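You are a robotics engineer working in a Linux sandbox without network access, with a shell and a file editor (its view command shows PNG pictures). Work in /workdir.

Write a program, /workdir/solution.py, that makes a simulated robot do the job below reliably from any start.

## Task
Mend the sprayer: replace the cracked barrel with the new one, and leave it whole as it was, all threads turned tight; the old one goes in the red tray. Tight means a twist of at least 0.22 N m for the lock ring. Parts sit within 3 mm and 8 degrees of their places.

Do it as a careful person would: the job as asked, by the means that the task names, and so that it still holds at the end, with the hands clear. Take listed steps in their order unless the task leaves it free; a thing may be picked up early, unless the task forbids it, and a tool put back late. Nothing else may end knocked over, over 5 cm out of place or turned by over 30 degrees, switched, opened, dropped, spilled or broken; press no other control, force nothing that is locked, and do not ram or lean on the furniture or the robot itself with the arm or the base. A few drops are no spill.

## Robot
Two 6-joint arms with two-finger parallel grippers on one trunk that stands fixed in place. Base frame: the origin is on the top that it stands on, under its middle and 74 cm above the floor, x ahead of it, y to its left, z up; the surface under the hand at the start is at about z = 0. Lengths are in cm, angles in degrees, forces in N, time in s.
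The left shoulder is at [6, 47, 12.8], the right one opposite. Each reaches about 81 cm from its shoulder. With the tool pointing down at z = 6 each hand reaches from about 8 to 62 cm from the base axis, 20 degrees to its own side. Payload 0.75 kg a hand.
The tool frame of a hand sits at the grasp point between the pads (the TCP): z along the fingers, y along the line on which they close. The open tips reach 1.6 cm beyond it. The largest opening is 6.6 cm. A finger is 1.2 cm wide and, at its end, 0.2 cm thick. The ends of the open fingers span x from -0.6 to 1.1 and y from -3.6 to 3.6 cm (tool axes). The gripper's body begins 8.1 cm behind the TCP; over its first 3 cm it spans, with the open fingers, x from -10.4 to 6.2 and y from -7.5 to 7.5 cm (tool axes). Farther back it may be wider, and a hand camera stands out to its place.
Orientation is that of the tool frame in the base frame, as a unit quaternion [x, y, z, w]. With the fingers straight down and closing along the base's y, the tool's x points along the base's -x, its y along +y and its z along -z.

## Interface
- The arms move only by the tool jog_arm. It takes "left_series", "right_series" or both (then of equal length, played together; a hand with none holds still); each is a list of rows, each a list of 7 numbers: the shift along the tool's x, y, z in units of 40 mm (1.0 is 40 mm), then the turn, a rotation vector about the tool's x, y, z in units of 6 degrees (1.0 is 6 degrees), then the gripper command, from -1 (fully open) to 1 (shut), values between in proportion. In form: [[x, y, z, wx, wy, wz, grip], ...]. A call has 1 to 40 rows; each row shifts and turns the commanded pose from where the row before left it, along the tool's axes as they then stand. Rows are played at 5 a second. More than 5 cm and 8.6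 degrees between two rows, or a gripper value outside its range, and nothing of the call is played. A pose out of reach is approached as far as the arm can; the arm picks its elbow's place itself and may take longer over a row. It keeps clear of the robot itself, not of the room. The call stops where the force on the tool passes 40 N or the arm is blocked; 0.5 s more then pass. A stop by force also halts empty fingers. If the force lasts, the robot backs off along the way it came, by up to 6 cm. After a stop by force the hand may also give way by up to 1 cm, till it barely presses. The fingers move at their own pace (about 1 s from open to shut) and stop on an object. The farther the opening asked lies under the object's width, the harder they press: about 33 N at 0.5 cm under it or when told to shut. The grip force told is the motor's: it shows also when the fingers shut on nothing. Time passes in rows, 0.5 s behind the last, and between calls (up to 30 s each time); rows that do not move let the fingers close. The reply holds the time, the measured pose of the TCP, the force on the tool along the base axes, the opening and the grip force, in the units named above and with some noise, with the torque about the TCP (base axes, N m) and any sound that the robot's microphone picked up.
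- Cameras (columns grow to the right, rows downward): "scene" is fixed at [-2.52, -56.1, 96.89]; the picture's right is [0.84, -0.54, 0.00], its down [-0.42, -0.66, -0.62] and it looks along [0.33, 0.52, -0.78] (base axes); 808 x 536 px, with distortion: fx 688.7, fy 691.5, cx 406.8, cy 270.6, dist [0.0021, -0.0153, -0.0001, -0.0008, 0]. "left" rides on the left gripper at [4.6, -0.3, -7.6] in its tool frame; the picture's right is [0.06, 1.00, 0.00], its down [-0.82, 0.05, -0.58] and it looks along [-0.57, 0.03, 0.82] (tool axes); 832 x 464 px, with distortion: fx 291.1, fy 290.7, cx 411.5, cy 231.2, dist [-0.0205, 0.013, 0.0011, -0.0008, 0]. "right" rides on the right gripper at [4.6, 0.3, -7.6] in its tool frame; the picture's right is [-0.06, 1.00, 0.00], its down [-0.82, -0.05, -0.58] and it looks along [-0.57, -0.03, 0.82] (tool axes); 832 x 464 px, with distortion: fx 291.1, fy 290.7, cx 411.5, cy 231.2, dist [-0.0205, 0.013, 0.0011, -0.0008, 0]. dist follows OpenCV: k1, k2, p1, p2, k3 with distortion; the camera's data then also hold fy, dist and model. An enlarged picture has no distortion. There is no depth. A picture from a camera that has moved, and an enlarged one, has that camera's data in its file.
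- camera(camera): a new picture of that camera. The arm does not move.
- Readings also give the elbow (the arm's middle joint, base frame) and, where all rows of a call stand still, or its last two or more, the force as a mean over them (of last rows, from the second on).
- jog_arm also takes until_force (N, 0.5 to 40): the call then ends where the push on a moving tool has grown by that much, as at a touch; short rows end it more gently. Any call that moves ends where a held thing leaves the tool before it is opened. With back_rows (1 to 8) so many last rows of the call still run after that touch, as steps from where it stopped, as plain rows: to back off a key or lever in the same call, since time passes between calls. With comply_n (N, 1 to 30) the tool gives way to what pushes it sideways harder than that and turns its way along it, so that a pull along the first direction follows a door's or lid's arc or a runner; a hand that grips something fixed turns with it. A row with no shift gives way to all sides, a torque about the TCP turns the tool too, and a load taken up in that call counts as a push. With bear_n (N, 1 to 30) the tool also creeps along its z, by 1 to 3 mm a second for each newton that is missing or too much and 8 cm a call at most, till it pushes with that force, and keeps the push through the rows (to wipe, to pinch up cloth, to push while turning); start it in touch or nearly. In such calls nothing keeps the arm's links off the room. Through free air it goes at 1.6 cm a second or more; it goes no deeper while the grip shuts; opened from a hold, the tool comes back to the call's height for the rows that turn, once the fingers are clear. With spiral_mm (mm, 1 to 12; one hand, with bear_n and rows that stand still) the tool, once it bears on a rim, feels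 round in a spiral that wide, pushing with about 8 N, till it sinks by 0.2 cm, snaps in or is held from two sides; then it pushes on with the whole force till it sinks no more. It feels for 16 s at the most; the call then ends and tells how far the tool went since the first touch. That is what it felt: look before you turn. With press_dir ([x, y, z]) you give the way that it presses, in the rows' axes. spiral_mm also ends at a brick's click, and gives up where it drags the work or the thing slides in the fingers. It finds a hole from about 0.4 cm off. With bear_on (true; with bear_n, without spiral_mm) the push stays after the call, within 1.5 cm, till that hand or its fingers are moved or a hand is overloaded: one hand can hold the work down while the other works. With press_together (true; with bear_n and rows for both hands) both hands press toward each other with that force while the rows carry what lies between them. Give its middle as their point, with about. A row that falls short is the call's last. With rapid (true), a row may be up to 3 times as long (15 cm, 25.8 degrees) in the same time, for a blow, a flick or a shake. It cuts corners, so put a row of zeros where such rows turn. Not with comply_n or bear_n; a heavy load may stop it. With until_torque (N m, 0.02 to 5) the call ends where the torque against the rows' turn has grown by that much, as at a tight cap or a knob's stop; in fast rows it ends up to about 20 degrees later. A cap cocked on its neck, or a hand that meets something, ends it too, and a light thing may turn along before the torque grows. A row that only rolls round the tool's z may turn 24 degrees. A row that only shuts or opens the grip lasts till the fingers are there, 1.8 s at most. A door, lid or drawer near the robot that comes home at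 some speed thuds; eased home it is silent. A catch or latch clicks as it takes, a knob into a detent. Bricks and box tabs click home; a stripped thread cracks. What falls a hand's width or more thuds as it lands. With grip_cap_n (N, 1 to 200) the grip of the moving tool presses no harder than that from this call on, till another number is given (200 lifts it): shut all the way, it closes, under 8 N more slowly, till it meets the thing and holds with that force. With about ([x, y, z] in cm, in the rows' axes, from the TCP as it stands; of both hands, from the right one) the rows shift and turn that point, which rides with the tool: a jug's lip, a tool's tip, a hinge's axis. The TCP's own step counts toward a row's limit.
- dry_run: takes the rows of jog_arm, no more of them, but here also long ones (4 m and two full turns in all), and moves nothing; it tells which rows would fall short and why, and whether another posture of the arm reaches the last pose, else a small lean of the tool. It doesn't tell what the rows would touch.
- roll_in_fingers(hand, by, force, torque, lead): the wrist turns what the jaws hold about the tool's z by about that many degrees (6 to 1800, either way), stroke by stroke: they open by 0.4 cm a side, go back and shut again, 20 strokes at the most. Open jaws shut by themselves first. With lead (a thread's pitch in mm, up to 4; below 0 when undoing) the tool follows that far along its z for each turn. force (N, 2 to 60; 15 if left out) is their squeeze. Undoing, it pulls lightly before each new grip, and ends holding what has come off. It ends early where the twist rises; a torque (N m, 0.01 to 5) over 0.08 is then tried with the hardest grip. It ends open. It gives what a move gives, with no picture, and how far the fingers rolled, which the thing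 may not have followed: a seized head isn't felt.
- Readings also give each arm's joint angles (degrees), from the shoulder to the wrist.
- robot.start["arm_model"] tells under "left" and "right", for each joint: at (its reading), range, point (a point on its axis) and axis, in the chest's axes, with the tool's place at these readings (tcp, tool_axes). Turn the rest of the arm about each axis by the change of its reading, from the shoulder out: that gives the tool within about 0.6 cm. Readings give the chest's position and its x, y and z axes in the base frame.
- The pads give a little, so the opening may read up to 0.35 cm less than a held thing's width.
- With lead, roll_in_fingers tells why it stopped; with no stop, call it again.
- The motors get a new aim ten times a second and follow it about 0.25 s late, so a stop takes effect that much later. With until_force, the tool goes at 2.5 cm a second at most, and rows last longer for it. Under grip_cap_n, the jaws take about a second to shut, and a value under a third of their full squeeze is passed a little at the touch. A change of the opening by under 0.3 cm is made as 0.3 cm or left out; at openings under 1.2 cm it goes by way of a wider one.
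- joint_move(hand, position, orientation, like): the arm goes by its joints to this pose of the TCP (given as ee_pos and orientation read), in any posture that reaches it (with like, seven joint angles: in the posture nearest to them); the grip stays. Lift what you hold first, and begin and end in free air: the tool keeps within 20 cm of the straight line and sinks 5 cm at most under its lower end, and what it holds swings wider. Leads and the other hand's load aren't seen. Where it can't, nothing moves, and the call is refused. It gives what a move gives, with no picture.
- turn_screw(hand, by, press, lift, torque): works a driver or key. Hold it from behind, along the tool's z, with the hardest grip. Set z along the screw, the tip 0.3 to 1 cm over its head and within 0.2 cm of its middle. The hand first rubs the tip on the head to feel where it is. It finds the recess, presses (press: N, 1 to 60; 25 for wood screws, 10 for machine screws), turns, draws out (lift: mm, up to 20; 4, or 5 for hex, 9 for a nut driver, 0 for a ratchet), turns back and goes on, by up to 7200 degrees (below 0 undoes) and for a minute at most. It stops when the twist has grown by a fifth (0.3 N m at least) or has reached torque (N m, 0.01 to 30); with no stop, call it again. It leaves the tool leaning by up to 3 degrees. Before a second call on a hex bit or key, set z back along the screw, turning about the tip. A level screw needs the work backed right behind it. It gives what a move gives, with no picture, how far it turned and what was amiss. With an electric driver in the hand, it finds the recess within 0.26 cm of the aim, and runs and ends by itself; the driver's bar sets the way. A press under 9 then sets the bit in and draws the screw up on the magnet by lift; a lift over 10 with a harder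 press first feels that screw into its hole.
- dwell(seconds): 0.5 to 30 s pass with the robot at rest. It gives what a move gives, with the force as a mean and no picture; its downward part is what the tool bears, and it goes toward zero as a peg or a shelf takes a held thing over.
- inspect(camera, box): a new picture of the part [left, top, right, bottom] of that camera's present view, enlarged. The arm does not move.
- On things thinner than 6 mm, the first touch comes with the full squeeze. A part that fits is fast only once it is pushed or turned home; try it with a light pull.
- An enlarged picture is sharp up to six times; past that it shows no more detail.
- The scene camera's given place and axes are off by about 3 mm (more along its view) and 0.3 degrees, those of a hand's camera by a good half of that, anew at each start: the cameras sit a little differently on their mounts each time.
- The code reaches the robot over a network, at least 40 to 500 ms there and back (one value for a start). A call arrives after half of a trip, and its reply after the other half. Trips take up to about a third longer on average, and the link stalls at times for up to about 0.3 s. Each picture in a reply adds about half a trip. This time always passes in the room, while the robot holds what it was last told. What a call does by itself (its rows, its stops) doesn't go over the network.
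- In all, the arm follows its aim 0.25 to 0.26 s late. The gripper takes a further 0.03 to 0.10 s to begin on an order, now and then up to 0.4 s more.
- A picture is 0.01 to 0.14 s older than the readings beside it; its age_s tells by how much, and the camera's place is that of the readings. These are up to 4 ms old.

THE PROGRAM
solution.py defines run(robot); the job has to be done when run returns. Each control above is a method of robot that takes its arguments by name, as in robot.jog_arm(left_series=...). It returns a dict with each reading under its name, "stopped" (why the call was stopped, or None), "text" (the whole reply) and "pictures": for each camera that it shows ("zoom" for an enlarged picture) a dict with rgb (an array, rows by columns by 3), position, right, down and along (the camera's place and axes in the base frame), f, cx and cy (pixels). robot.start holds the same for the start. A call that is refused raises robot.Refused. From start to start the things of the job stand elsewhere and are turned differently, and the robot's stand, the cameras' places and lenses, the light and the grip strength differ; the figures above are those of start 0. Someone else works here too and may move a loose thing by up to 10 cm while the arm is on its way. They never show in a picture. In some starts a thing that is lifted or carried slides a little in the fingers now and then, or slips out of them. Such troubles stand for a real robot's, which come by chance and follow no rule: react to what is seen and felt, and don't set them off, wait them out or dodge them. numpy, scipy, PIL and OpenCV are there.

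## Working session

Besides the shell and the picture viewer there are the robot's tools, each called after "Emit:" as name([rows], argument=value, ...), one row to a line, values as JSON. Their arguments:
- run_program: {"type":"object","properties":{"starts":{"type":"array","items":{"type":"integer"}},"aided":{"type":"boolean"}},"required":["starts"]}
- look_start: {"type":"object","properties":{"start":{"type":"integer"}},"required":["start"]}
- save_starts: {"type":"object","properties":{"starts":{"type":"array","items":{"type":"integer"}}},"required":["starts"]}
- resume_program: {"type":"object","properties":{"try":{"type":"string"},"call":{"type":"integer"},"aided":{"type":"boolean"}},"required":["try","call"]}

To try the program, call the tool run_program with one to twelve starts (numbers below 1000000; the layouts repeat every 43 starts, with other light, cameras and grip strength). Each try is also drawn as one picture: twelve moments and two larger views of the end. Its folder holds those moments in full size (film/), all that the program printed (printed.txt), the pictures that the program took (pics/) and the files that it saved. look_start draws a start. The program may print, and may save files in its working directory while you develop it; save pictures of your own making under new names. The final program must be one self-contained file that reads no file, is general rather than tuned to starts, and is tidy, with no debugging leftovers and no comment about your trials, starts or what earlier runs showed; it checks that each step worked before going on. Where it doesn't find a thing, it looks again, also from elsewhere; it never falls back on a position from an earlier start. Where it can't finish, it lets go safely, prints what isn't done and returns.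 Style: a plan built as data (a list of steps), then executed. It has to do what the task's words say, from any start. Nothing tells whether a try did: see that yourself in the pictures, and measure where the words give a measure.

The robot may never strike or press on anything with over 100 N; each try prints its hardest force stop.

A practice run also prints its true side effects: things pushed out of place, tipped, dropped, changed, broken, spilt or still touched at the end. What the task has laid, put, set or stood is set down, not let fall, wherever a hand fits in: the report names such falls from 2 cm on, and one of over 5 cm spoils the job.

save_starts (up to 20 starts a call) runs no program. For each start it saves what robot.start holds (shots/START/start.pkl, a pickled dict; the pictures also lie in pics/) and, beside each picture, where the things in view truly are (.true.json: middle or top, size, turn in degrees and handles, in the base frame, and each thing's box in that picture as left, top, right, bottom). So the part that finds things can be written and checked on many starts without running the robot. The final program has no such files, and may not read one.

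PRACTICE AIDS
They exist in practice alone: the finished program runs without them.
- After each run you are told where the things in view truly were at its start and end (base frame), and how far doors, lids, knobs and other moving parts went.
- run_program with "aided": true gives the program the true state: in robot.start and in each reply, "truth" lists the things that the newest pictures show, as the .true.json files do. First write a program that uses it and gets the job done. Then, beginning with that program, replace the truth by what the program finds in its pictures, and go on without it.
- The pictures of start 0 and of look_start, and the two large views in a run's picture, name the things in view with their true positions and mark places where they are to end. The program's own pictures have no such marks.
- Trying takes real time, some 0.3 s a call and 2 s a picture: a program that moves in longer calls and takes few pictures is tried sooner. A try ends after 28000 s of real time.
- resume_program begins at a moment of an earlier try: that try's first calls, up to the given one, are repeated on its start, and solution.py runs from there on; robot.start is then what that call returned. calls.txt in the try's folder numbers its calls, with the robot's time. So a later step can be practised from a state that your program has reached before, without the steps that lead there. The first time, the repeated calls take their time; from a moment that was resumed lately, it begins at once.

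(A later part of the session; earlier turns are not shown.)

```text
truly, at the start (base frame, cm): hand sprayer middle [22.9, -5.7, 7.9], turned -87.0 degrees; barrel middle [33.7, 0.7, 5.3], turned -129.0 degrees; dosing cup middle [22.9, -5.6, 18.5], turned -87.0 degrees; lock ring middle [22.9, -5.6, 15.9], turned -87.0 degrees; scrap top [28.5, 15.5, 0.4], turned -103.0 degrees; red tray middle [28.5, 15.5, 1.2], turned -103.0 degrees; trap funnel middle [27.9, -40.0, 2.2], turned -90.0 degrees; leaflet middle [60.0, -7.8, 13.3], turned -90.0 degrees; trap roof middle [43.4, -40.0, 0.9], turned -90.0 degrees
truly, at the end (base frame, cm): hand sprayer middle [24.0, -5.1, 7.9], turned -94.0 degrees; dosing cup middle [24.0, -5.0, 18.5], turned -95.0 degrees; lock ring middle [24.0, -5.0, 15.9], turned -112.0 degrees; cracked barrel middle [28.3, 15.4, 5.7], turned -50.0 degrees; scrap top [28.5, 15.5, 0.4], turned -103.0 degrees; trap bucket middle [34.4, -55.0, 4.3], turned -90.0 degrees; trap funnel middle [27.9, -40.0, 2.2], turned -90.0 degrees; trap roof middle [43.4, -40.0, 0.9], turned -90.0 degrees; lure basket middle [28.9, -72.5, 2.2], turned -90.0 degrees; leaflet middle [61.5, -55.0, 13.3], turned -90.0 degrees
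8  565.0   bear L [5.00 1.00] spiral 4 0.96 [13.87  6.1  18.32] w4.75 F[ 0.9 -6.1  5.8] tw0.01 q6 5.6
290  568.1   bear L [4.00 1.20] 0.06 [13.86  6.05 18.27] w4.77 F[-0.9  0.3  6.2] tw0.06 q6 5.3
291  568.1   locate sprayer q0.81 s0.61 [13.92  6.09  7.76] y-94.8 t0.7 TRUE [15.0, 7.0, 7.9] y-94 t0
291  568.1   hold q0.98 s0.59 /2 foot [0.22 0.03 1.89] axis [ -5.18  -0.16 -57.06] mid [13.88  6.09 18.42] TRUE [15.1, 7.0, 18.5] y-96 t0 h 16.52
292  569.9  open L [] None [13.87  6.04 18.27] w6.56 F[ 0.8 -1.2  3.4] tw0.00 q6 5.6
294  572.1  locate sprayer q0.89 s0.89 [13.94  6.06  7.79] y-94.5 t0.7 TRUE [15.0, 7.0, 7.9] y-94 t0
294  572.1  seated dosing cup True q0.98 s1.00 <[13.87  6.22 16.42] y-94 t0.7> [-0.01  0.01  0.04] TRUE [15.0, 7.0, 18.5] y-96 t0
done: put on the dosing cup
294  572.1  === STEP 13 slide the sprayer back real 964 s
295  576.7  travel L <[29. 47. 33.] y180 t180.0> off [ 0.25  0.17 -0.18] 1.3 q [  1. -21.  91.  -1. 109.   1.]
296  576.7  slide [22.93 -5.87  0.  ]
299  583.4  let_go_of_sprayer
300  585.0   open R [5.00] None [ 23.45 -13.99   9.54] w4.99 F[ 5.8  5.7 -6.6] tw0.06 q6 23.8
301  587.3  find sprayer [R]
302  592.1   travel R <[ 18.27 -17.05  27.  ] y-112 t180.0> off [-0.03 -0.41 -0.  ] 0.9 q [68. -7. 90. -1. 97.  1.]
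303  592.1   locate sprayer q0.92 s1.00 [23.91 -5.48  7.96] y-94.6 t0.7 TRUE [24.0, -5.1, 7.9] y-94 t0
303  592.1   errors R [ 0.11 -0.01  0.29 -2.33  0.52  1.  ]
done: slide the sprayer back
303  592.1  === STEP 14 see that the cracked barrel is still in the tray real 995 s
303  592.1   find red tray
304  596.0    travel R <[ 29. -47.  33.] y180 t180.0> off [ 0.47  0.22 -0.34] 1.3 q [ -0. -20.  91.   1. 109.  -0.]
305  598.8    travel L <[21.53 23.98 21.  ] y124 t180.0> off [0.04 0.1  0.21] 1.0 q [-56. -16. 110.   1.  86.  -1.]
306  598.8    locate red tray q0.89 s0.89 [28.21 14.03  0.49] y77.3 t3.9 TRUE [28.5, 15.5, 1.2] y-103 t0
306  598.8   find cracked barrel
307  600.6    travel L <[21.35 24.   21.  ] y124 t180.0> off [-0.   -0.05 -0.02] 0.2 q [-56. -15. 110.   0.  85.  -0.]
308  600.6    locate cracked barrel q0.94 s0.81 [28.08 13.91  4.97] y-42.2 t1.0 TRUE [28.3, 15.4, 5.7] y-50 t0
308  600.6  in tray True [-0.14  0.11  5.69]
done: see that the cracked barrel is still in the tray
308  600.6  === STEP 15 take the hands clear real 1001 s
309  604.1  travel L <[29. 47. 33.] y180 t180.0> off [ 0.32 -0.1  -0.84] 1.4 q [ -0. -20.  92.  -0. 109.   0.]
done: take the hands clear
309  604.1  END real 1003 s cpu 33 s

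start 7: the program ran to its end; ended at 548 s after 320 calls; force stops 0; side effects: none; picture: runs/018_start7/film.png
truly, at the start (base frame, cm): hand sprayer middle [22.7, 3.0, 7.9], turned -89.0 degrees; barrel middle [33.2, 7.6, 5.3], turned 112.0 degrees; dosing cup middle [22.7, 3.1, 18.5], turned -89.0 degrees; lock ring middle [22.7, 3.1, 15.9], turned -89.0 degrees; scrap top [33.4, 33.0, 0.4], turned -55.0 degrees; trap bucket middle [29.4, -40.0, 4.3], turned -90.0 degrees; lure basket middle [23.9, -57.5, 2.2], turned -90.0 degrees; red tray middle [33.4, 33.0, 1.2], turned -55.0 degrees; leaflet middle [55.6, 21.2, 13.3], turned -92.0 degrees; leaflet middle [56.5, -40.0, 13.3], turned -90.0 degrees; trap funnel middle [22.9, -25.0, 2.2], turned -90.0 degrees; trap roof middle [38.4, -25.0, 0.9], turned -90.0 degrees
truly, at the end (base frame, cm): hand sprayer middle [22.2, 2.8, 7.9], turned -92.0 degrees; dosing cup middle [22.2, 3.0, 18.5], turned 12.0 degrees; lock ring middle [22.2, 2.9, 15.9], turned -116.0 degrees; cracked barrel middle [33.3, 33.0, 5.7], turned -42.0 degrees; scrap top [33.4, 33.0, 0.4], turned -55.0 degrees; trap bucket middle [29.4, -40.0, 4.3], turned -90.0 degrees; lure basket middle [23.9, -57.5, 2.2], turned -90.0 degrees; red tray middle [33.4, 33.0, 1.2], turned -55.0 degrees; leaflet middle [56.5, -40.0, 13.3], turned -90.0 degrees; trap funnel middle [22.9, -25.0, 2.2], turned -90.0 degrees; trap roof middle [38.4, -25.0, 0.9], turned -90.0 degrees; leaflet middle [55.6, 21.2, 13.3], turned -92.0 degrees
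   0.15] 0.2
301  517.6   bear L [4.00 4.00] 4.12 [21.22  8.56 19.  ] w4.72 F[ 3.5 -4.9 11.4] tw0.05 q6 5.8
302  519.8   bear L [4.00 1.65] 0.01 [21.22  8.56 18.99] w4.72 F[ 2.3 -3.5 10. ] tw0.02 q6 5.8
303  519.8   locate sprayer q0.89 s0.57 [21.19  8.59  7.85] y-92.4 t0.4 TRUE [20.5, 8.4, 7.9] y-92 t0
303  519.8   hold q1.00 s0.65 /1 foot [0.19 0.12 2.44] axis [  1.17  -0.92 -57.28] mid [21.23  8.8  18.6 ] TRUE [20.5, 8.5, 18.5] y12 t0 h 16.60
304  521.8  open L [] None [21.22  8.54 18.99] w6.60 F[-1.4  1.3 -0.9] tw-0.04 q6 5.7
306  523.8  locate sprayer q0.84 s0.90 [21.17  8.59  7.9 ] y-92.4 t0.4 TRUE [20.5, 8.4, 7.9] y-92 t0
306  523.8  seated dosing cup True q0.96 s1.00 <[21.2   8.77 16.46] y-92 t1.3> [ 0.03  0.02 -0.04] TRUE [20.5, 8.5, 18.5] y12 t0
done: put on the dosing cup
306  523.8  === STEP 13 slide the sprayer back real 931 s
307  527.6  travel L <[29. 47. 33.] y180 t180.0> off [ 0.34 -0.   -0.28] 1.3 q [  1. -20.  92.  -1. 109.   1.]
308  527.6  slide [22.77  3.02  0.  ]
310  531.0  let_go_of_sprayer
311  532.6   open R [5.00] None [21.89 -5.66  9.39] w5.04 F[-0.1  0.4 -1.3] tw-0.01 q6 21.6
312  534.8  find sprayer [R]
313  539.0   travel R <[19.   -8.22 27.  ] y-109 t180.0> off [ 0.23 -0.56 -0.06] 0.4 q [ 71.  10.  70.  -0. 100.  -0.]
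314  539.0   locate sprayer q0.89 s1.00 [22.18  2.71  7.82] y-92.1 t0.5 TRUE [22.2, 2.8, 7.9] y-92 t0
314  539.0   errors R [ 0.16  0.03 -0.09 -0.65 -0.32 -0.2 ]
done: slide the sprayer back
314  539.0  === STEP 14 see that the cracked barrel is still in the tray real 952 s
314  539.0   find red tray
315  542.8    travel R <[ 29. -47.  33.] y180 t180.0> off [0.15 0.18 0.09] 1.1 q [ -0. -20.  91.   1. 110.  -0.]
316  544.6    travel L <[23.26 38.35 21.  ] y153 t180.0> off [0.09 0.11 0.1 ] 0.4 q [-27. -32. 122.   0.  89.  -0.]
317  544.6    locate red tray q0.97 s0.91 [34.03 32.97  0.6 ] y125.3 t3.4 TRUE [33.4, 33.0, 1.2] y-55 t0
317  544.6   find cracked barrel
318  546.1    travel L <[23.25 38.44 21.  ] y154 t180.0> off [ 0.03 -0.03  0.02] 0.3 q [-27. -32. 123.   0.  89.  -0.]
319  546.1    locate cracked barrel q0.95 s0.81 [33.98 33.11  5.05] y-24.7 t2.8 TRUE [33.3, 33.0, 5.7] y-42 t0
319  546.1  in tray True [ 0.14 -0.04  5.65]
done: see that the cracked barrel is still in the tray
319  546.1  === STEP 15 take the hands clear real 957 s
320  548.3  travel L <[29. 47. 33.] y180 t180.0> off [-0.14  0.03 -0.39] 0.4 q [  0. -21.  93.  -0. 109.   0.]
done: take the hands clear
320  548.3  END real 958 s cpu 34 s

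start 8: the program ran to its end; ended at 594 s after 298 calls; force stops 0; side effects: none; picture: runs/018_start8/film.png
truly, at the start (base frame, cm): hand sprayer middle [26.1, 1.4, 7.9], turned -85.0 degrees; barrel middle [8.2, -7.9, 5.3], turned -165.0 degrees; dosing cup middle [26.1, 1.5, 18.5], turned -85.0 degrees; lock ring middle [26.1, 1.5, 15.9], turned -85.0 degrees; scrap top [16.1, 27.7, 0.4], turned -114.0 degrees; trap bucket middle [24.4, -45.0, 4.3], turned -90.0 degrees; leaflet middle [51.5, -45.0, 13.3], turned -90.0 degrees; red tray middle [16.1, 27.7, 1.2], turned -114.0 degrees; leaflet middle [46.2, 0.0, 13.3], turned -88.0 degrees; trap roof middle [33.4, -30.0, 0.9], turned -90.0 degrees; trap funnel middle [17.9, -30.0, 2.2], turned -90.0 degrees
truly, at the end (base frame, cm): hand sprayer middle [23.4, 5.7, 7.9], turned -83.0 degrees; dosing cup middle [23.4, 5.8, 18.5], turned -81.0 degrees; lock ring middle [23.4, 5.8, 15.9], turned -99.0 degrees; cracked barrel middle [16.1, 27.7, 5.7], turned -70.0 degrees; scrap top [16.1, 27.7, 0.4], turned -114.0 degrees; trap bucket middle [24.4, -45.0, 4.3], turned -90.0 degrees; leaflet middle [51.5, -45.0, 13.3], turned -90.0 degrees; lure basket middle [18.9, -62.5, 2.2], turned -90.0 degrees; trap funnel middle [17.9, -30.0, 2.2], turned -90.0 degrees; trap roof middle [33.4, -30.0, 0.9], turned -90.0 degrees; red tray middle [16.1, 27.7, 1.2], turned -114.0 degrees
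280  558.4   bear L [4.00 4.00] 3.47 [21.22  8.24 19.59] w4.58 F[  4.7 -11.3   8.1] tw0.01 q6 -2.8
281  561.0   bear L [4.00 1.99] 0.25 [21.06  8.24 19.34] w4.58 F[ 1.9 -6.9  4.2] tw0.01 q6 -2.8
282  561.0   locate sprayer q0.90 s0.56 [21.04  8.01  7.83] y-83.4 t0.3 TRUE [21.5, 8.4, 7.9] y-83 t0
282  561.0   hold q1.00 s0.59 /1 foot [-0.03 -0.01  2.51] axis [  0.55  -0.92 -57.29] mid [21.02  8.2  18.88] TRUE [21.6, 8.6, 18.8] y-82 t2 h 16.90
283  562.8  open L [] None [21.36  8.38 19.22] w6.58 F[ 1.7 -4.3  1.4] tw0.01 q6 -2.8
285  564.9  locate sprayer q0.87 s0.90 [21.11  8.08  7.87] y-83.1 t0.2 TRUE [21.5, 8.4, 7.9] y-83 t0
285  564.9  seated dosing cup True q0.99 s1.00 <[21.07  8.21 16.49] y-83 t0.3> [-0.    0.    0.01] TRUE [21.5, 8.5, 18.5] y-81 t0
done: put on the dosing cup
285  564.9  === STEP 13 slide the sprayer back real 954 s
286  568.9  travel L <[29. 47. 33.] y180 t180.0> off [ 0.36 -0.09 -0.17] 1.2 q [  1. -20.  91.  -1. 109.   0.]
287  568.9  slide [23.36  5.51  0.  ]
288  571.3  let_go_of_sprayer
289  573.2   open R [5.00] None [24.64 -2.47  9.51] w4.96 F[0.1 0.6 0.3] tw-0.05 q6 29.9
290  575.6  find sprayer [R]
291  580.6   travel R <[19.33 -5.86 27.  ] y-108 t180.0> off [ 0.06 -0.62  0.37] 0.6 q [ 72.  15.  62.  -0. 103.   0.]
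292  580.6   locate sprayer q0.86 s1.00 [23.21  5.8   7.82] y-83.2 t0.6 TRUE [23.4, 5.7, 7.9] y-83 t0
292  580.6   errors R [ 0.21 -0.24 -0.31  1.35 -0.81  1.44]
done: slide the sprayer back
292  580.6  === STEP 14 see that the cracked barrel is still in the tray real 972 s
292  580.6   find red tray
293  585.2    travel R <[ 29. -47.  33.] y180 t180.0> off [ 0.25  0.2  -0.43] 1.2 q [ -0. -21.  92.   1. 109.  -1.]
294  588.1    travel L <[10.9  37.61 21.  ] y118 t180.0> off [-0.11  0.14  0.07] 0.8 q [-64. -50. 132.   1.  99.  -2.]
295  588.1    locate red tray q0.89 s0.87 [16.44 26.98  0.24] y67.3 t2.3 TRUE [16.1, 27.7, 1.2] y-114 t0
295  588.1   find cracked barrel
296  590.0    travel L <[10.89 37.61 21.  ] y118 t180.0> off [-0.01  0.06  0.01] 0.5 q [-63. -50. 132.   0.  98.  -0.]
297  590.0    locate cracked barrel q0.91 s0.81 [16.53 26.8   4.7 ] y-52.4 t0.8 TRUE [16.1, 27.7, 5.7] y-70 t0
297  590.0  in tray True [-0.13 -0.16  5.67]
done: see that the cracked barrel is still in the tray
297  590.0  === STEP 15 take the hands clear real 978 s
298  593.7  travel L <[29. 47. 33.] y180 t180.0> off [-0.05 -0.1  -0.51] 1.0 q [  0. -21.  93.  -0. 109.   0.]
done: take the hands clear
298  593.7  END real 980 s cpu 38 s

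start 9: the program ran to its end; ended at 59 s after 32 calls; force stops 0; side effects: hs barrel is still touched; picture: runs/018_start9/film.png
truly, at the start (base frame, cm): hand sprayer middle [27.7, 5.6, 7.9], turned -98.0 degrees; barrel middle [45.1, -4.1, 5.3], turned 31.0 degrees; dosing cup middle [27.7, 5.8, 18.5], turned -98.0 degrees; lock ring middle [27.7, 5.8, 15.9], turned -98.0 degrees; scrap top [35.2, 31.0, 0.4], turned -90.0 degrees; trap bucket middle [34.4, -45.0, 4.3], turned -90.0 degrees; red tray middle [35.2, 31.0, 1.2], turned -90.0 degrees; lure basket middle [28.9, -62.5, 2.2], turned -90.0 degrees; trap funnel middle [27.9, -30.0, 2.2], turned -90.0 degrees; trap roof middle [43.4, -30.0, 0.9], turned -90.0 degrees; leaflet middle [61.5, -45.0, 13.3], turned -90.0 degrees; leaflet middle [60.4, 10.5, 13.3], turned -88.0 degrees
truly, at the end (base frame, cm): hand sprayer middle [27.7, 5.6, 7.9], turned -98.0 degrees; barrel middle [28.2, 47.1, 32.4], turned -78.0 degrees; dosing cup middle [27.7, 5.8, 18.5], turned -98.0 degrees; lock ring middle [27.7, 5.8, 15.9], turned -98.0 degrees; scrap top [35.2, 31.0, 0.4], turned -90.0 degrees; trap bucket middle [34.4, -45.0, 4.3], turned -90.0 degrees; lure basket middle [28.9, -62.5, 2.2], turned -90.0 degrees; trap funnel middle [27.9, -30.0, 2.2], turned -90.0 degrees; red tray middle [35.2, 31.0, 1.2], turned -90.0 degrees; trap roof middle [43.4, -30.0, 0.9], turned -90.0 degrees; leaflet middle [61.5, -45.0, 13.3], turned -90.0 degrees
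e to work
 12   26.7  === STEP 2 bring the new barrel within reach real 52 s
 12   26.7  bring new barrel
 12   26.7   pick_up L new barrel <[45.5  -4.48 -0.52] y-75 t0.0> <[-0.67 -0.    5.46] y0 t135.0>
 13   34.6    travel L <[44.05  0.95  9.89] y-75 t135.0> off [ 0.19 -0.08  0.48] 0.6 q [ -43.   29.   84.  -42.   34. -120.]
 14   34.6    locate new barrel q0.85 s1.00 [45.87 -3.48  5.46] y-75.0 t0.6 TRUE [45.1, -4.1, 5.3] y31 t0
 16   37.9    settle L 1 calls off [-0.16  0.05 -0.08] 0.4
 17   37.9    locate new barrel q0.81 s0.96 [45.87 -3.39  5.47] y-75.0 t0.7 TRUE [45.1, -4.1, 5.3] y31 t0
 19   40.8    settle L 1 calls off [-0.01 -0.03 -0.06] 0.1
 20   42.2    shut L [200] None [45.72 -2.79  5.59] w2.77 F[-7.1  6.7  2.4] tw0.05 q6 -120.0
 21   44.1   park L
 21   44.1     TROUBLE the left arm finds no clear way to [17.7 24.4  9.5]
bring the new barrel within reach: the left arm finds no clear way to [17.7 24.4  9.5]
 21   44.1  recover
 23   45.2   park L
 23   45.2     TROUBLE the left arm finds no clear way to [17.7 24.4  9.5]
bring the new barrel within reach: the left arm finds no clear way to [17.7 24.4  9.5]
 23   45.2  recover
 25   47.0   park L
 25   47.0     TROUBLE the left arm finds no clear way to [17.7 24.4  9.5]
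bring the new barrel within reach: the left arm finds no clear way to [17.7 24.4  9.5]
 25   47.0  recover
 27   48.5   park L
 27   48.5     TROUBLE the left arm finds no clear way to [17.7 24.4  9.5]
bring the new barrel within reach: the left arm finds no clear way to [17.7 24.4  9.5]
 27   48.5  recover
 29   50.0   park L
 29   50.0     TROUBLE the left arm finds no clear way to [17.7 24.4  9.5]
bring the new barrel within reach: the left arm finds no clear way to [17.7 24.4  9.5]
 29   50.0  give_up
 29   50.0   recover
 31   51.7    park L
 31   51.7      TROUBLE the left arm finds no clear way to [17.7 24.4  9.5]
while letting go: the left arm finds no clear way to [17.7 24.4  9.5]
 32   58.7   travel L <[29. 47. 33.] y180 t180.0> off [-0.45  0.5  -0.07] 2.7 q [  3. -22.  93.  -3. 109.   2.]
not done: bring the new barrel within reach; slide the sprayer there and steady it; take off the dosing cup; take out the plunger; unscrew the lock ring; put the cracked barrel in the red tray; put in the new barrel; put on the lock ring; turn the lock ring tight; put in the plunger; put on the dosing cup; slide the sprayer back; see that the cracked barrel is still in the tray; take the hands clear
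 32   58.7  END real 94 s cpu 15 s

start 10: the program ran to its end; ended at 507 s after 300 calls; force stops 0; side effects: none; picture: runs/018_start10/film.png
truly, at the start (base frame, cm): hand sprayer middle [23.4, 1.4, 7.9], turned -65.0 degrees; barrel middle [44.1, 9.7, 5.3], turned 7.0 degrees; dosing cup middle [23.3, 1.5, 18.5], turned -65.0 degrees; lock ring middle [23.3, 1.5, 15.9], turned -65.0 degrees; scrap top [32.0, 25.3, 0.4], turned -95.0 degrees; trap bucket middle [34.4, -45.0, 4.3], turned -90.0 degrees; lure basket middle [28.9, -62.5, 2.2], turned -90.0 degrees; red tray middle [32.0, 25.3, 1.2], turned -95.0 degrees; trap funnel middle [27.9, -30.0, 2.2], turned -90.0 degrees; trap roof middle [43.4, -30.0, 0.9], turned -90.0 degrees; leaflet middle [61.5, -45.0, 13.3], turned -90.0 degrees; leaflet middle [60.2, 8.9, 13.3], turned -90.0 degrees
truly, at the end (base frame, cm): hand sprayer middle [23.4, 2.2, 7.9], turned -70.0 degrees; dosing cup middle [23.3, 2.3, 18.5], turned -69.0 degrees; lock ring middle [23.3, 2.3, 15.9], turned -89.0 degrees; cracked barrel middle [32.0, 25.2, 5.7], turned -29.0 degrees; scrap top [32.0, 25.3, 0.4], turned -95.0 degrees; trap bucket middle [34.4, -45.0, 4.3], turned -90.0 degrees; lure basket middle [28.9, -62.5, 2.2], turned -90.0 degrees; trap funnel middle [27.9, -30.0, 2.2], turned -90.0 degrees; trap roof middle [43.4, -30.0, 0.9], turned -90.0 degrees; red tray middle [32.0, 25.3, 1.2], turned -95.0 degrees; leaflet middle [61.5, -45.0, 13.3], turned -90.0 degrees
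.15] 0.5
281  475.3   bear L [4.00 4.00] 3.92 [20.42  8.57 19.12] w4.72 F[  3.4 -10.4   6.8] tw-0.03 q6 4.5
282  477.4   bear L [4.00 1.58] 0.02 [20.42  8.56 19.11] w4.75 F[ 3.6 -8.5  8.8] tw-0.00 q6 4.5
283  477.4   locate sprayer q0.89 s0.58 [20.61  8.55  7.8 ] y-69.8 t0.5 TRUE [21.1, 9.2, 7.9] y-70 t0
283  477.4   hold q0.99 s0.66 /1 foot [0.13 0.06 2.51] axis [  2.19   0.82 -57.25] mid [20.46  8.78 18.64] TRUE [21.1, 9.3, 18.5] y-69 t0 h 16.70
284  478.7  open L [] None [20.48  8.64 18.9 ] w6.59 F[ 3.2 -9.4  4.3] tw0.01 q6 4.4
286  480.7  locate sprayer q0.93 s0.89 [20.61  8.54  7.83] y-69.8 t0.5 TRUE [21.1, 9.2, 7.9] y-70 t0
286  480.7  seated dosing cup True q0.97 s1.00 <[20.5   8.68 16.47] y-70 t0.6> [-0.01  0.01  0.04] TRUE [21.1, 9.3, 18.5] y-69 t0
done: put on the dosing cup
286  480.7  === STEP 13 slide the sprayer back real 843 s
287  484.3  travel L <[29. 47. 33.] y180 t180.0> off [ 0.19  0.14 -0.18] 1.2 q [  1. -21.  92.  -1. 109.   1.]
288  484.3  slide [22.83  1.53  0.  ]
290  488.0  let_go_of_sprayer
291  489.2   open R [5.00] None [25.97 -5.94  9.16] w5.04 F[ 5.8  6.6 -6.6] tw0.06 q6 21.4
292  491.4  find sprayer [R]
293  496.2   travel R <[18.86 -9.69 27.  ] y-109 t180.0> off [ 0.1  -0.57  0.19] 0.7 q [ 71.   7.  73.  -0. 100.   0.]
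294  496.2   locate sprayer q0.95 s1.00 [23.02  2.03  7.85] y-69.6 t0.3 TRUE [23.4, 2.2, 7.9] y-70 t0
294  496.2   errors R [ 0.16  0.09  0.21 -1.56  1.53 -2.07]
done: slide the sprayer back
294  496.2  === STEP 14 see that the cracked barrel is still in the tray real 860 s
294  496.2   find red tray
295  500.2    travel R <[ 29. -47.  33.] y180 t180.0> off [ 0.43  0.1  -0.26] 0.8 q [ -0. -20.  91.   1. 109.  -0.]
296  502.4    travel L <[23.27 32.22 21.  ] y139 t180.0> off [0.24 0.2  0.22] 0.6 q [-40. -25. 117.   0.  88.  -0.]
297  502.4    locate red tray q0.85 s0.86 [32.36 24.39  0.77] y85.6 t1.2 TRUE [32.0, 25.3, 1.2] y-95 t0
297  502.4   find cracked barrel
298  503.8    travel L <[22.95 32.48 21.  ] y139 t180.0> off [ 0.03 -0.1  -0.07] 0.3 q [-41. -26. 118.   0.  87.  -0.]
299  503.8    locate cracked barrel q0.96 s0.83 [32.03 24.68  5.64] y-34.2 t2.7 TRUE [32.0, 25.2, 5.7] y-29 t0
299  503.8  in tray True [0.26 0.35 6.07]
done: see that the cracked barrel is still in the tray
299  503.8  === STEP 15 take the hands clear real 865 s
300  506.5  travel L <[29. 47. 33.] y180 t180.0> off [-0.38  0.15 -0.44] 0.7 q [  1. -22.  93.  -1. 109.   1.]
done: take the hands clear
300  506.5  END real 866 s cpu 30 s

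start 11: the program ran to its end; ended at 53 s after 23 calls; force stops 0; side effects: hs barrel is still touched; picture: runs/018_start11/film.png
truly, at the start (base frame, cm): hand sprayer middle [20.2, -18.5, 7.9], turned -77.0 degrees; barrel middle [26.1, -34.0, 5.3], turned 24.0 degrees; dosing cup middle [20.2, -18.3, 18.5], turned -77.0 degrees; lock ring middle [20.2, -18.3, 15.9], turned -77.0 degrees; scrap top [32.6, 5.6, 0.4], turned -84.0 degrees; trap funnel middle [22.9, -45.0, 2.2], turned -90.0 degrees; trap roof middle [38.4, -45.0, 0.9], turned -90.0 degrees; trap bucket middle [29.4, -60.0, 4.3], turned -90.0 degrees; leaflet middle [56.5, -60.0, 13.3], turned -90.0 degrees; leaflet middle [57.5, 46.0, 69.3], turned -90.0 degrees
truly, at the end (base frame, cm): hand sprayer middle [20.2, -18.5, 7.9], turned -77.0 degrees; barrel middle [16.0, 1.1, 9.8], turned 113.0 degrees; dosing cup middle [20.2, -18.3, 18.5], turned -77.0 degrees; lock ring middle [20.2, -18.3, 15.9], turned -77.0 degrees; scrap top [32.6, 5.6, 0.4], turned -84.0 degrees; red tray middle [32.6, 5.6, 1.2], turned -84.0 degrees; leaflet middle [52.9, -10.5, 13.3], turned -88.0 degrees; leaflet middle [57.5, 46.0, 69.3], turned -90.0 degrees
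-0.03  0.03 -0.02] 0.3
 17   37.6    locate new barrel q0.64 s1.00 [ 26.44 -34.02   5.21] y0.1 t0.7 TRUE [26.1, -34.0, 5.3] y24 t0
 19   41.4    settle R 1 calls off [-0.17 -0.03  0.05] 0.5
 20   43.1    shut R [200] None [ 26.4  -34.07  10.73] w2.84 F[2.  1.5 6.4] tw-0.02 q6 32.0
 21   45.2   park R
 22   51.9    travel R <[16.    1.15 14.9 ] y-90 t180.0> off [ 0.38 -0.27  0.3 ] 1.1 q [ 78.  27.  65.  -1.  88. -12.]
Traceback (most recent call last):
  File "solution.py", line 1878, in run
    carry_out(job, [(st[0], marked(k, st[1]), *st[2:]) for k, st in enumerate(PLAN)][first:UPTO])
    ~~~~~~~~~^^^^^^^^^^^^^^^^^^^^^^^^^^^^^^^^^^^^^^^^^^^^^^^^^^^^^^^^^^^^^^^^^^^^^^^^^^^^^^^^^^^^
  File "solution.py", line 1748, in carry_out
    action(job, *arguments)
    ~~~~~~^^^^^^^^^^^^^^^^^
  File "solution.py", line 1875, in g
    return getattr(job, action.__name__)(*a) if action.__name__ != 'g' else action(job, *a)
           ~~~~~~~~~~~~~~~~~~~~~~~~~~~~~^^^^
  File "solution.py", line 1809, in g
    try: r = f(self, *a, **k)
             ~^^^^^^^^^^^^^^^
  File "solution.py", line 1303, in bring
    self.park(self.take_for(part, self.parking))
    ~~~~~~~~~^^^^^^^^^^^^^^^^^^^^^^^^^^^^^^^^^^^
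  File "solution.py", line 1809, in g
    try: r = f(self, *a, **k)
             ~^^^^^^^^^^^^^^^
  File "solution.py", line 1287, in park
    self.check_hold(arm, self.view(arm))
    ~~~~~~~~~~~~~~~^^^^^^^^^^^^^^^^^^^^^
  File "solution.py", line 1814, in g
    if after: after(self, r, _S.robot.n - n, *a, **k)
              ~~~~~^^^^^^^^^^^^^^^^^^^^^^^^^^^^^^^^^^
  File "solution.py", line 1841, in _hold
    _p('hold', 'q%.2f s%.2f /%d' % (b.quality, b.share, len(F)), 'foot', arm.hold.p, 'axis', arm.hold.axis * 57.3, 'mid', _mid(arm.load, arm.load_pose), _tr(arm.load), 'h %.2f' % s.load_height())
                                                                                                                                                                                   ~~~~~~~~~~~~~^^
  File "solution.py", line 1469, in load_height
    return (self.sprayer.inverse() @ self.left.load_pose).p[2]
                                     ^^^^^^^^^^^^^^^^^^^
  File "solution.py", line 820, in load_pose
    return self.pose @ self.hold
           ~~~~~~~~~~^~~~~~~~~~~
  File "solution.py", line 66, in __matmul__
    return Pose(self(other.p), self.R @ other.R)
                     ^^^^^^^
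AttributeError: 'NoneType' object has no attribute 'p'

 23   51.9  END real 81 s cpu 13 s
```

```bash
cd /workdir; ls; wc -l src/*; cat NOTES* | head -80; ls runs | tail -20
```

```text
dev
pics
runs
shots
solution.py
src
start0
tmp
tools_sheet.py
  110 src/a_geom.py
   94 src/b_shapes.py
  106 src/c_parts.py
  201 src/d_vision.py
  139 src/e_kin.py
  123 src/f_bench.py
  174 src/g_arm.py
  186 src/h_rig.py
  176 src/i_handling.py
  134 src/j_sprayer.py
  317 src/k_job.py
 1760 total
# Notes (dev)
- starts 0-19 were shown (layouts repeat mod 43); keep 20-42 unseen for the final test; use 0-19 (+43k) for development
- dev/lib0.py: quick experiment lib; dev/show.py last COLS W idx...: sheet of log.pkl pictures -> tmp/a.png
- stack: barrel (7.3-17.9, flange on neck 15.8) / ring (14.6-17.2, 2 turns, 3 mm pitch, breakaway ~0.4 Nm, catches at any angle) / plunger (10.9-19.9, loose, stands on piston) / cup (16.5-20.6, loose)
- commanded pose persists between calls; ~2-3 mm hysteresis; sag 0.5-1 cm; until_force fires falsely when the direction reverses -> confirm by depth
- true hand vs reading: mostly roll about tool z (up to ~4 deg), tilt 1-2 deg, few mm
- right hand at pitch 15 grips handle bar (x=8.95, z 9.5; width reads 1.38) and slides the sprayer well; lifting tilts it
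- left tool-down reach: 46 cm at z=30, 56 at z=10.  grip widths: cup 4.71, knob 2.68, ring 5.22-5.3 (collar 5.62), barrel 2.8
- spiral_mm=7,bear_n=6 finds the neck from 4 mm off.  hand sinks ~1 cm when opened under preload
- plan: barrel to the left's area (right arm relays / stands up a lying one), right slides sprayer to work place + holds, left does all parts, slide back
012_start0
013_start0
014_start0
015_start0
016_start0
016_start1
016_start5
017_start0
018_start0
018_start1
018_start10
018_start11
018_start2
018_start3
018_start4
018_start5
018_start6
018_start7
018_start8
018_start9
```

```bash
cd /workdir; cat src/g_arm.py src/h_rig.py
```

```text
# ---------------------------------------------------------------- moving an arm

JOINT_DOUBT = vec(0.6, 0.6, 0.8, 1.5, 1.5, 3.5)  # how far a joint may be off its reading
JOINT_PLAY = vec(0.12, 0.48, 0.4, 0.1, 0.16, 0.12)  # how far it trails its command
FAST, BRISK, SLOW, CREEP = 4.0, 2.5, 1.2, 0.4  # cm a row


class Trouble(Exception):
    """Something didn't go as meant."""


class Arm:
    """One arm. Its joints are truly off their readings by `errors`, which it learns from what its
    camera sees; all poses given to it and by it are true ones. `slack` is where each joint stands
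    in its play, and `hold` the pose of `load` in the tool's axes."""

    def __init__(self, robot, side, readings):
        self.robot, self.side, self.readings = robot, side, readings
        self.shoulder = SHOULDERS[side]
        self.errors, self.doubt = np.zeros(6), np.diag(JOINT_DOUBT ** 2)
        self.slack = np.zeros(6)
        self.opening = OPEN
        self.load, self.hold = None, None
        self.mount_error = None
        self.camera_view(robot.start["pictures"][side])

    def read(self, name):
        return self.readings[f"{self.side}_{name}"]

    @property
    def posture(self):
        return np.delete(self.read("joint angles"), 2) * MIRRORS[self.side] + self.errors

    @property
    def pose_as_read(self):
        return Pose(self.read("ee_pos"), Rotation.from_quat(self.read("orientation")).as_matrix())

    @property
    def pose(self):
        error = tool_at(self.side, self.posture - self.errors).inverse() @ tool_at(self.side, self.posture)
        return self.pose_as_read @ error

    @property
    def load_pose(self):
        return self.pose @ self.hold

    @property
    def holds_part(self):
        return isinstance(self.load, Part) and self.read("grip_width") > 0.5

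    @property
    def twist(self):
        """The torque that the hand feels against a positive roll."""
        return -float(np.dot(self.read("moment"), self.pose.axis))

    def reach_to(self, points):
        return np.linalg.norm((points - self.shoulder)[..., :2], axis=-1)

    def balls(self, postures, opening=None):
        load = []
        if isinstance(self.load, Part):
            load = np.c_[self.hold(self.load.balls[:, :3]), self.load.balls[:, 3]]
        opening = self.read("grip_width") if opening is None else opening
        return arm_balls(self.side, postures, opening, load)

    def camera_view(self, picture):
        """A picture of this hand's camera, taken just now, with the camera in its true place."""
        view = View(picture, self.pose_as_read.inverse())
        if self.mount_error is None and self.load is None:
            self.mount_error = mount_error(view, self.read("grip_width"))
        view.pose = self.pose @ view.pose.shifted(0 if self.mount_error is None else self.mount_error)
        return view

    def learn(self, seen, true, doubts):
        """Correct the joint errors by a pose that was seen and is known within `doubts`.
        Returns the change that this makes to everything that the hand's camera saw."""
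        def offset(a, b):
            return np.r_[b.p - a.p, turn_of(b.R @ a.R.T)]

        before, posture = self.pose, self.posture
        relative = tool_at(self.side, posture).inverse() @ seen
        slope = np.array([offset(seen, tool_at(self.side, posture + e) @ relative) for e in np.eye(6)]).T
        doubt = self.doubt + np.diag((0.15 * JOINT_DOUBT) ** 2)
        gain = doubt @ slope.T @ np.linalg.inv(slope @ doubt @ slope.T + np.diag(np.square(doubts)))
        self.errors = self.errors + gain @ offset(seen, true)
        self.doubt = doubt - gain @ slope @ doubt
        return self.pose @ before.inverse()

    def jog(self, steps, **options):
        """Play steps (shift and turn, in the tool's axes). Returns whether a torque stop that was asked for came."""
        grip = 1 - 2 * self.opening / OPEN
        rows = [[*map(float, np.divide(step, (4, 4, 4, 6, 6, 6))), grip] for step in steps]
        for first in range(0, len(rows), 40):
            before = self.posture
            try:
                reply = self.robot.jog_arm(**{f"{self.side}_series": rows[first:first + 40]}, **options)
            except self.robot.Refused as refusal:
                raise Trouble(f"a move of the {self.side} arm was refused: {refusal}")
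            self.readings.update(reply)
            moved, stopped = self.posture - before, reply["stopped"]
            self.slack = np.where(np.abs(moved) > 0.15, np.sign(moved) * JOINT_PLAY, self.slack)
            if stopped and "until_torque" in options and "torque" in stopped:
                return True
            if stopped and "spiral_mm" not in options:
                raise Trouble(f"the {self.side} arm was stopped: {stopped}")
        return False

    def glide(self, path, pace):
        """Go through a row of poses, the first being where the hand is, easing in and out."""
        efforts = np.cumsum([0] + [max(shift / pace, angle / 7.5, 1e-4) for shift, angle in map(Pose.gap, path, path[1:])])
        count = int(efforts[-1] + 2.6) if efforts[-1] > 0.5 else 1
        speeds = np.minimum(1, 0.4 * np.minimum(np.arange(count) + 1, count - np.arange(count)))
        marks = np.interp(efforts[-1] * np.cumsum(speeds) / speeds.sum(), efforts, np.arange(len(path)))
        poses = path[:1] + [path[int(mark)].toward(path[int(np.ceil(mark))], mark % 1) for mark in marks]
        steps = [a.inverse() @ b for a, b in zip(poses, poses[1:])]
        self.jog([np.r_[step.p, turn_of(step.R)] for step in steps])

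    def pass_through(self, postures, pace):
        self.glide([tool_at(self.side, posture - self.errors) for posture in postures], pace)

    def follow(self, corners, pace):
        """Go by straight lines between postures."""
        self.pass_through(along_corners(corners), pace)
        self.slack = np.sign(corners[-1] - corners[-2]) * JOINT_PLAY

    def move(self, goal, pace=SLOW):
        """Go straight to a pose nearby. Joints that turn back first take up their play."""
        start, end = (posture_for(self.side, pose, self.posture) for pose in (self.pose, goal))
        if start is None or end is None:
            return self.glide([self.pose, goal], pace)
        change = end - start
        take_up = (np.abs(change) > 0.3 * JOINT_PLAY) * (np.sign(change) * JOINT_PLAY - self.slack)
        self.slack = (self.slack + change + take_up).clip(-JOINT_PLAY, JOINT_PLAY)
        self.pass_through([start, start + take_up, end + take_up], pace)

    def settle(self, goal, within):
        """Go to a pose, and go on correcting till the soft joints have got there."""
        for _ in range(4):
            if length((goal.p - self.pose.p) * (1, 1, 0.7)) < within and self.pose.gap(goal)[1] < 0.4 + 4 * within:
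                return
            self.move(goal)

    def roll(self, angle, rate=20.0, **options):
        count = max(1, int(np.ceil(abs(angle) / rate)))
        return self.jog([(0, 0, 0, 0, 0, angle / count)] * count, **options)

    def bear(self, force, seconds, way, **options):
        """Creep one way for so long, pushing no harder than `force`. Returns how far the hand went."""
        start = self.pose
        self.jog([np.zeros(6)] * int(5 * seconds), bear_n=force, press_dir=(way @ start.R).tolist(), **options)
        return float((self.pose.p - start.p) @ way)

    def sink(self, depth, force, way=-UP):
        """Go down till something bears the hand, by about `depth` at the most."""
        self.move(self.pose.shifted(0.35 * way))
        while depth > 0:
            seconds = np.clip(1.0 + depth / (0.4 * force), 1.2, 4.0)
            gone = self.bear(force, seconds, way)
            depth -= gone
            if gone < 0.08 * force * seconds:
                return

    def open(self, opening=OPEN):
        self.opening = opening
        self.jog([np.zeros(6)])

    def shut(self, force):
        self.opening = 0.0
        self.jog([np.zeros(6)] * 2, grip_cap_n=force)

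    def grips(self, width):
        return abs(self.read("grip_width") - width) < 0.3


# ---------------------------------------------------------------- getting about and finding things

ROOMY = 3.0
SEARCH_SPOTS = [vec(x, y, 0) for x, y in ((28, 0), (28, -22), (28, 24), (12, -14), (12, 18), (44, -10), (44, 16),
                                          (28, 44), (28, -38), (20, 66))]


def as_it_rests(thing, pose):
    """A fitted pose, made plumb if the thing stands and level about its axis if it lies."""
    middle = pose(thing.middle)
    if 30 < pose.tilt < 150:
        R = spin(bearing(pose.axis)) @ turn([0, pose.tilt, 0])
    else:
        R = swing(pose.axis, UP * np.sign(pose.axis[2])) @ pose.R
    return Pose(middle - R @ thing.middle, R)


class Rig:
    """Both arms, the cameras and the bench. An arm that holds nothing waits at home while the other moves."""

    def __init__(self, robot):
        self.robot, self.bench = robot, Bench()
        readings = dict(robot.start)
        self.left, self.right = self.arms = [Arm(robot, side, readings) for side in ("left", "right")]

    @property
    def sprayer(self):
        return self.bench.places[SPRAYER]

    def other(self, arm):
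        return self.right if arm is self.left else self.left

    def gaps(self, arm, postures, but=(), opening=None):
        """For each posture and ball of the arm: the gap to what is known by shape, and to the rest."""
        balls = arm.balls(postures, opening)[:, :-4]
        centres, radii = balls[..., :3], balls[..., 3]
        known, other = self.bench.distances(centres, but), self.other(arm)
        if other not in but:
            theirs = other.balls(other.posture)[0]
            to_other = (cdist(centres.reshape(-1, 3), theirs[:, :3]) - theirs[:, 3]).min(axis=1)
            known = np.minimum(known, to_other.reshape(radii.shape))
        return known - radii, self.bench.room_at(centres) - radii

    def rate(self, arm, choices, but=(), opening=None):
        """How good each choice (a row of poses) is: about the room it leaves, in cm; -inf if it won't do.
        The fingers and their load may come close to the table and into what is only charted."""
        rows = [postures_for(arm.side, poses) for poses in choices]
        able = [k for k, postures in enumerate(rows) if postures is not None]
        ratings = np.full(len(choices), -np.inf)
        if able:
            but = [*but] + [self.other(arm)] * (self.other(arm).load is None)
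            known, rest = self.gaps(arm, np.vstack([rows[k] for k in able]), but, opening)
            tips = known.shape[1] - len(PALM_BALLS) - 10
            room = np.minimum(np.minimum(known, rest)[:, tips:].min(axis=1), known[:, :tips].min(axis=1) + 1)
            room = np.where(room > 0.3, room.clip(0, ROOMY) + 0.3 * rest[:, :10].min(axis=1).clip(-2, 1), -np.inf)
            ratings[able] = room.reshape(len(able), -1).min(axis=1) - [strain(rows[k]) for k in able]
        return ratings

    def shortfall(self, arm, corners):
        """By how much a route comes too near something. Near its ends it may be as tight as they are."""
        postures = along_corners(corners)
        way = np.r_[0, np.cumsum(np.linalg.norm(np.diff(links(arm.side, postures)[3], axis=0), axis=1))][:, None]
        return max((np.minimum(np.minimum(gap[0] + 0.2 * way, gap[-1] + 0.2 * (way[-1] - way)), ROOMY) - gap).max()
                   for gap in self.gaps(arm, postures))

    def cross(self, arm, goal):
        """Go to a pose through free air: straight there if that is clear, else over or round what is in the way."""
        start, end = arm.posture, posture_for(arm.side, goal)
        if end is None:
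            raise Trouble(f"the {arm.side} arm can't reach {goal.p.round(1)}")
        routes = [[start, end]]
        for height, drawn_in in itertools.product((14, 21, 28, 35), (0, 10, 20)):
            up, over = (lifted(arm.side, posture, height, drawn_in) for posture in (start, end))
            straight_up, straight_over = (lifted(arm.side, posture, height, 0) for posture in (start, end))
            routes += [[start, up, end], [start, over, end], [start, up, over, end],
                       [start, straight_up, up, over, straight_over, end]]
        routes.sort(key=lambda corners: len(along_corners(corners)))
        tried = []
        for corners in routes:
            tried.append((self.shortfall(arm, corners), corners))
            if tried[-1][0] < 0.4:
                break
        shortfall, corners = min(tried, key=lambda case: case[0])
        if shortfall > ROOMY - 0.8:
            raise Trouble(f"the {arm.side} arm finds no clear way to {goal.p.round(1)}")
        arm.follow(corners, BRISK if arm.load else FAST)

    def go_home(self, arm):
        home = Pose(arm.shoulder * (1, 1, 0) + (23, 0, 33), pointing(0))
        if max(arm.pose.gap(home)) > 6:
            self.cross(arm, home)

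    def travel(self, arm, goal):
        if self.other(arm).load is None:
            self.go_home(self.other(arm))
        self.cross(arm, goal)

    def go_to_look(self, arm, thing, point, aside=0):
        """Bring the hand's camera to where it sees a point, from `aside` of the shoulder's bearing."""
        choices, drawbacks = [], []
        for swung, back, above in itertools.product((0, -25, 25, -50, 50), (12, 18, 24, 32), (0, 5, 10)):
            heading = bearing(point - arm.shoulder) + aside + swung
            height = max(21, thing.height + 3) + above
            pose = Pose(point * (1, 1, 0) + spin(heading) @ (-back, 0, height), pointing(heading))
            eye = pose(CAMERA_PLACE)
            hidden = cast(self.bench.placed(thing) + [(TRUNK, Pose())], eye, unit(point - eye)[None])[0][0]
            choices.append([pose])
            drawbacks.append(abs(swung) / 50 + back / 12 + above / 10 + 3 * (hidden < length(point - eye)))
        ratings = self.rate(arm, choices) - drawbacks
        if np.isfinite(ratings.max()):
            self.travel(arm, choices[ratings.argmax()][0])
        return np.isfinite(ratings.max())

    def view(self, arm=None):
        """A new picture from a hand's camera, or from the scene camera."""
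        name = arm.side if arm else "scene"
        picture = self.robot.camera(camera=name)["pictures"][name]
        view = arm.camera_view(picture) if arm else View(picture)
        for each in self.arms:
            balls = arm_balls(each.side, each.posture, each.read("grip_width"))[0] + (0, 0, 0, 0.6)
            view.block_by_balls(balls[-14:] if each is arm else balls)
        for hull, side in itertools.product(FINGER_HULLS if arm else (), (-1, 1)):
            view.block_by_hull(arm.pose((hull + (0, arm.read("grip_width") / 2 + 0.1, 0)) * (1, side, 1)))
        return view

    def locate(self, view, thing, radius):
        """Fit a thing within `radius` of where it was; if it isn't there, anywhere in the view."""
        pose, fits = self.bench.places.get(thing), []
        others = self.bench.placed(thing) + [(arm.load.shape, arm.load_pose) for arm in self.arms if arm.holds_part]
        for swivel in (0, 8, -8) if pose else ():
            fits.append(fit_outline(view, self.bench.shape(thing), pose.turned(swivel), pose(thing.middle),
                                    (radius, 0.3 + 0.1 * radius, 0.7 + 0.5 * radius, 6), radius, others))
            if fits[-1].quality > 0.8 or isinstance(thing, Part):
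                break
        if not fits or best(fits)[0].merit < 0.6:
            fits.append(self.bench.hunt(view, thing))
        return best(fits)[0]

    def sight(self, arm, thing, radius):
        """Look at a thing with a hand's camera and note its place. The sprayer, while it stands free,
        also shows the arm how it is off. Returns the view, or None if the thing isn't seen."""
        view, before = self.view(arm), self.bench.places.get(thing)
        fit = self.locate(view, thing, radius)
        if not fit:
            return None
        if thing is not SPRAYER:
            self.bench.note(thing, as_it_rests(thing, fit.pose))
        elif self.right.load is SPRAYER and self.right.grips(HANDLE_WIDTH):
            self.bench.note(thing, fit.pose)
        else:
            stayed = before and not arm.errors.any() and (np.less(before.gap(fit.pose), (4.5, 12))).all()
            true, level = (before, 1.0) if stayed else (fit.pose, 20.0)
            middle = Pose(thing.middle)
            change = arm.learn(fit.pose @ middle, standing(*true(thing.middle)[:2], true.yaw) @ middle,
                               (level, level, 0.25, 0.7, 0.7, 1.2 * level))
            view.pose = change @ view.pose
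            self.bench.note(thing, as_it_rests(thing, change @ fit.pose))
        return view

    def overlook(self, *things):
        """Chart the table from the scene camera, after noting where it shows these things."""
        view = self.view()
        for thing in things:
            fit = self.locate(view, thing, 3.0)
            if fit:
                self.bench.places[thing] = as_it_rests(thing, fit.pose)
        self.bench.chart(view, "scene")

    def find(self, thing, arms=None):
        """Get a close look at a thing: where it is thought to be, then from elsewhere, then all over."""
        arms = arms or [arm for arm in self.arms if arm.load is None]
        if thing not in self.bench.places:
            self.overlook(thing)
        hint = self.bench.places.get(thing)
        looks = [(hint(thing.middle), aside) for aside in (0, 50, -50) if hint]
        for point, aside in looks + [(spot, 0) for spot in SEARCH_SPOTS]:
            arm = min(arms, key=lambda arm: arm.reach_to(point) - 10 * (arm is self.left))
            if self.go_to_look(arm, thing, point, aside):
                view = self.sight(arm, thing, 4.0)
                if view:
                    return self.bench.chart(view, "hand")
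        if isinstance(thing, Part):
            self.bench.places.pop(thing, None)
        raise Trouble(f"the {thing.name} is nowhere to be seen")
```

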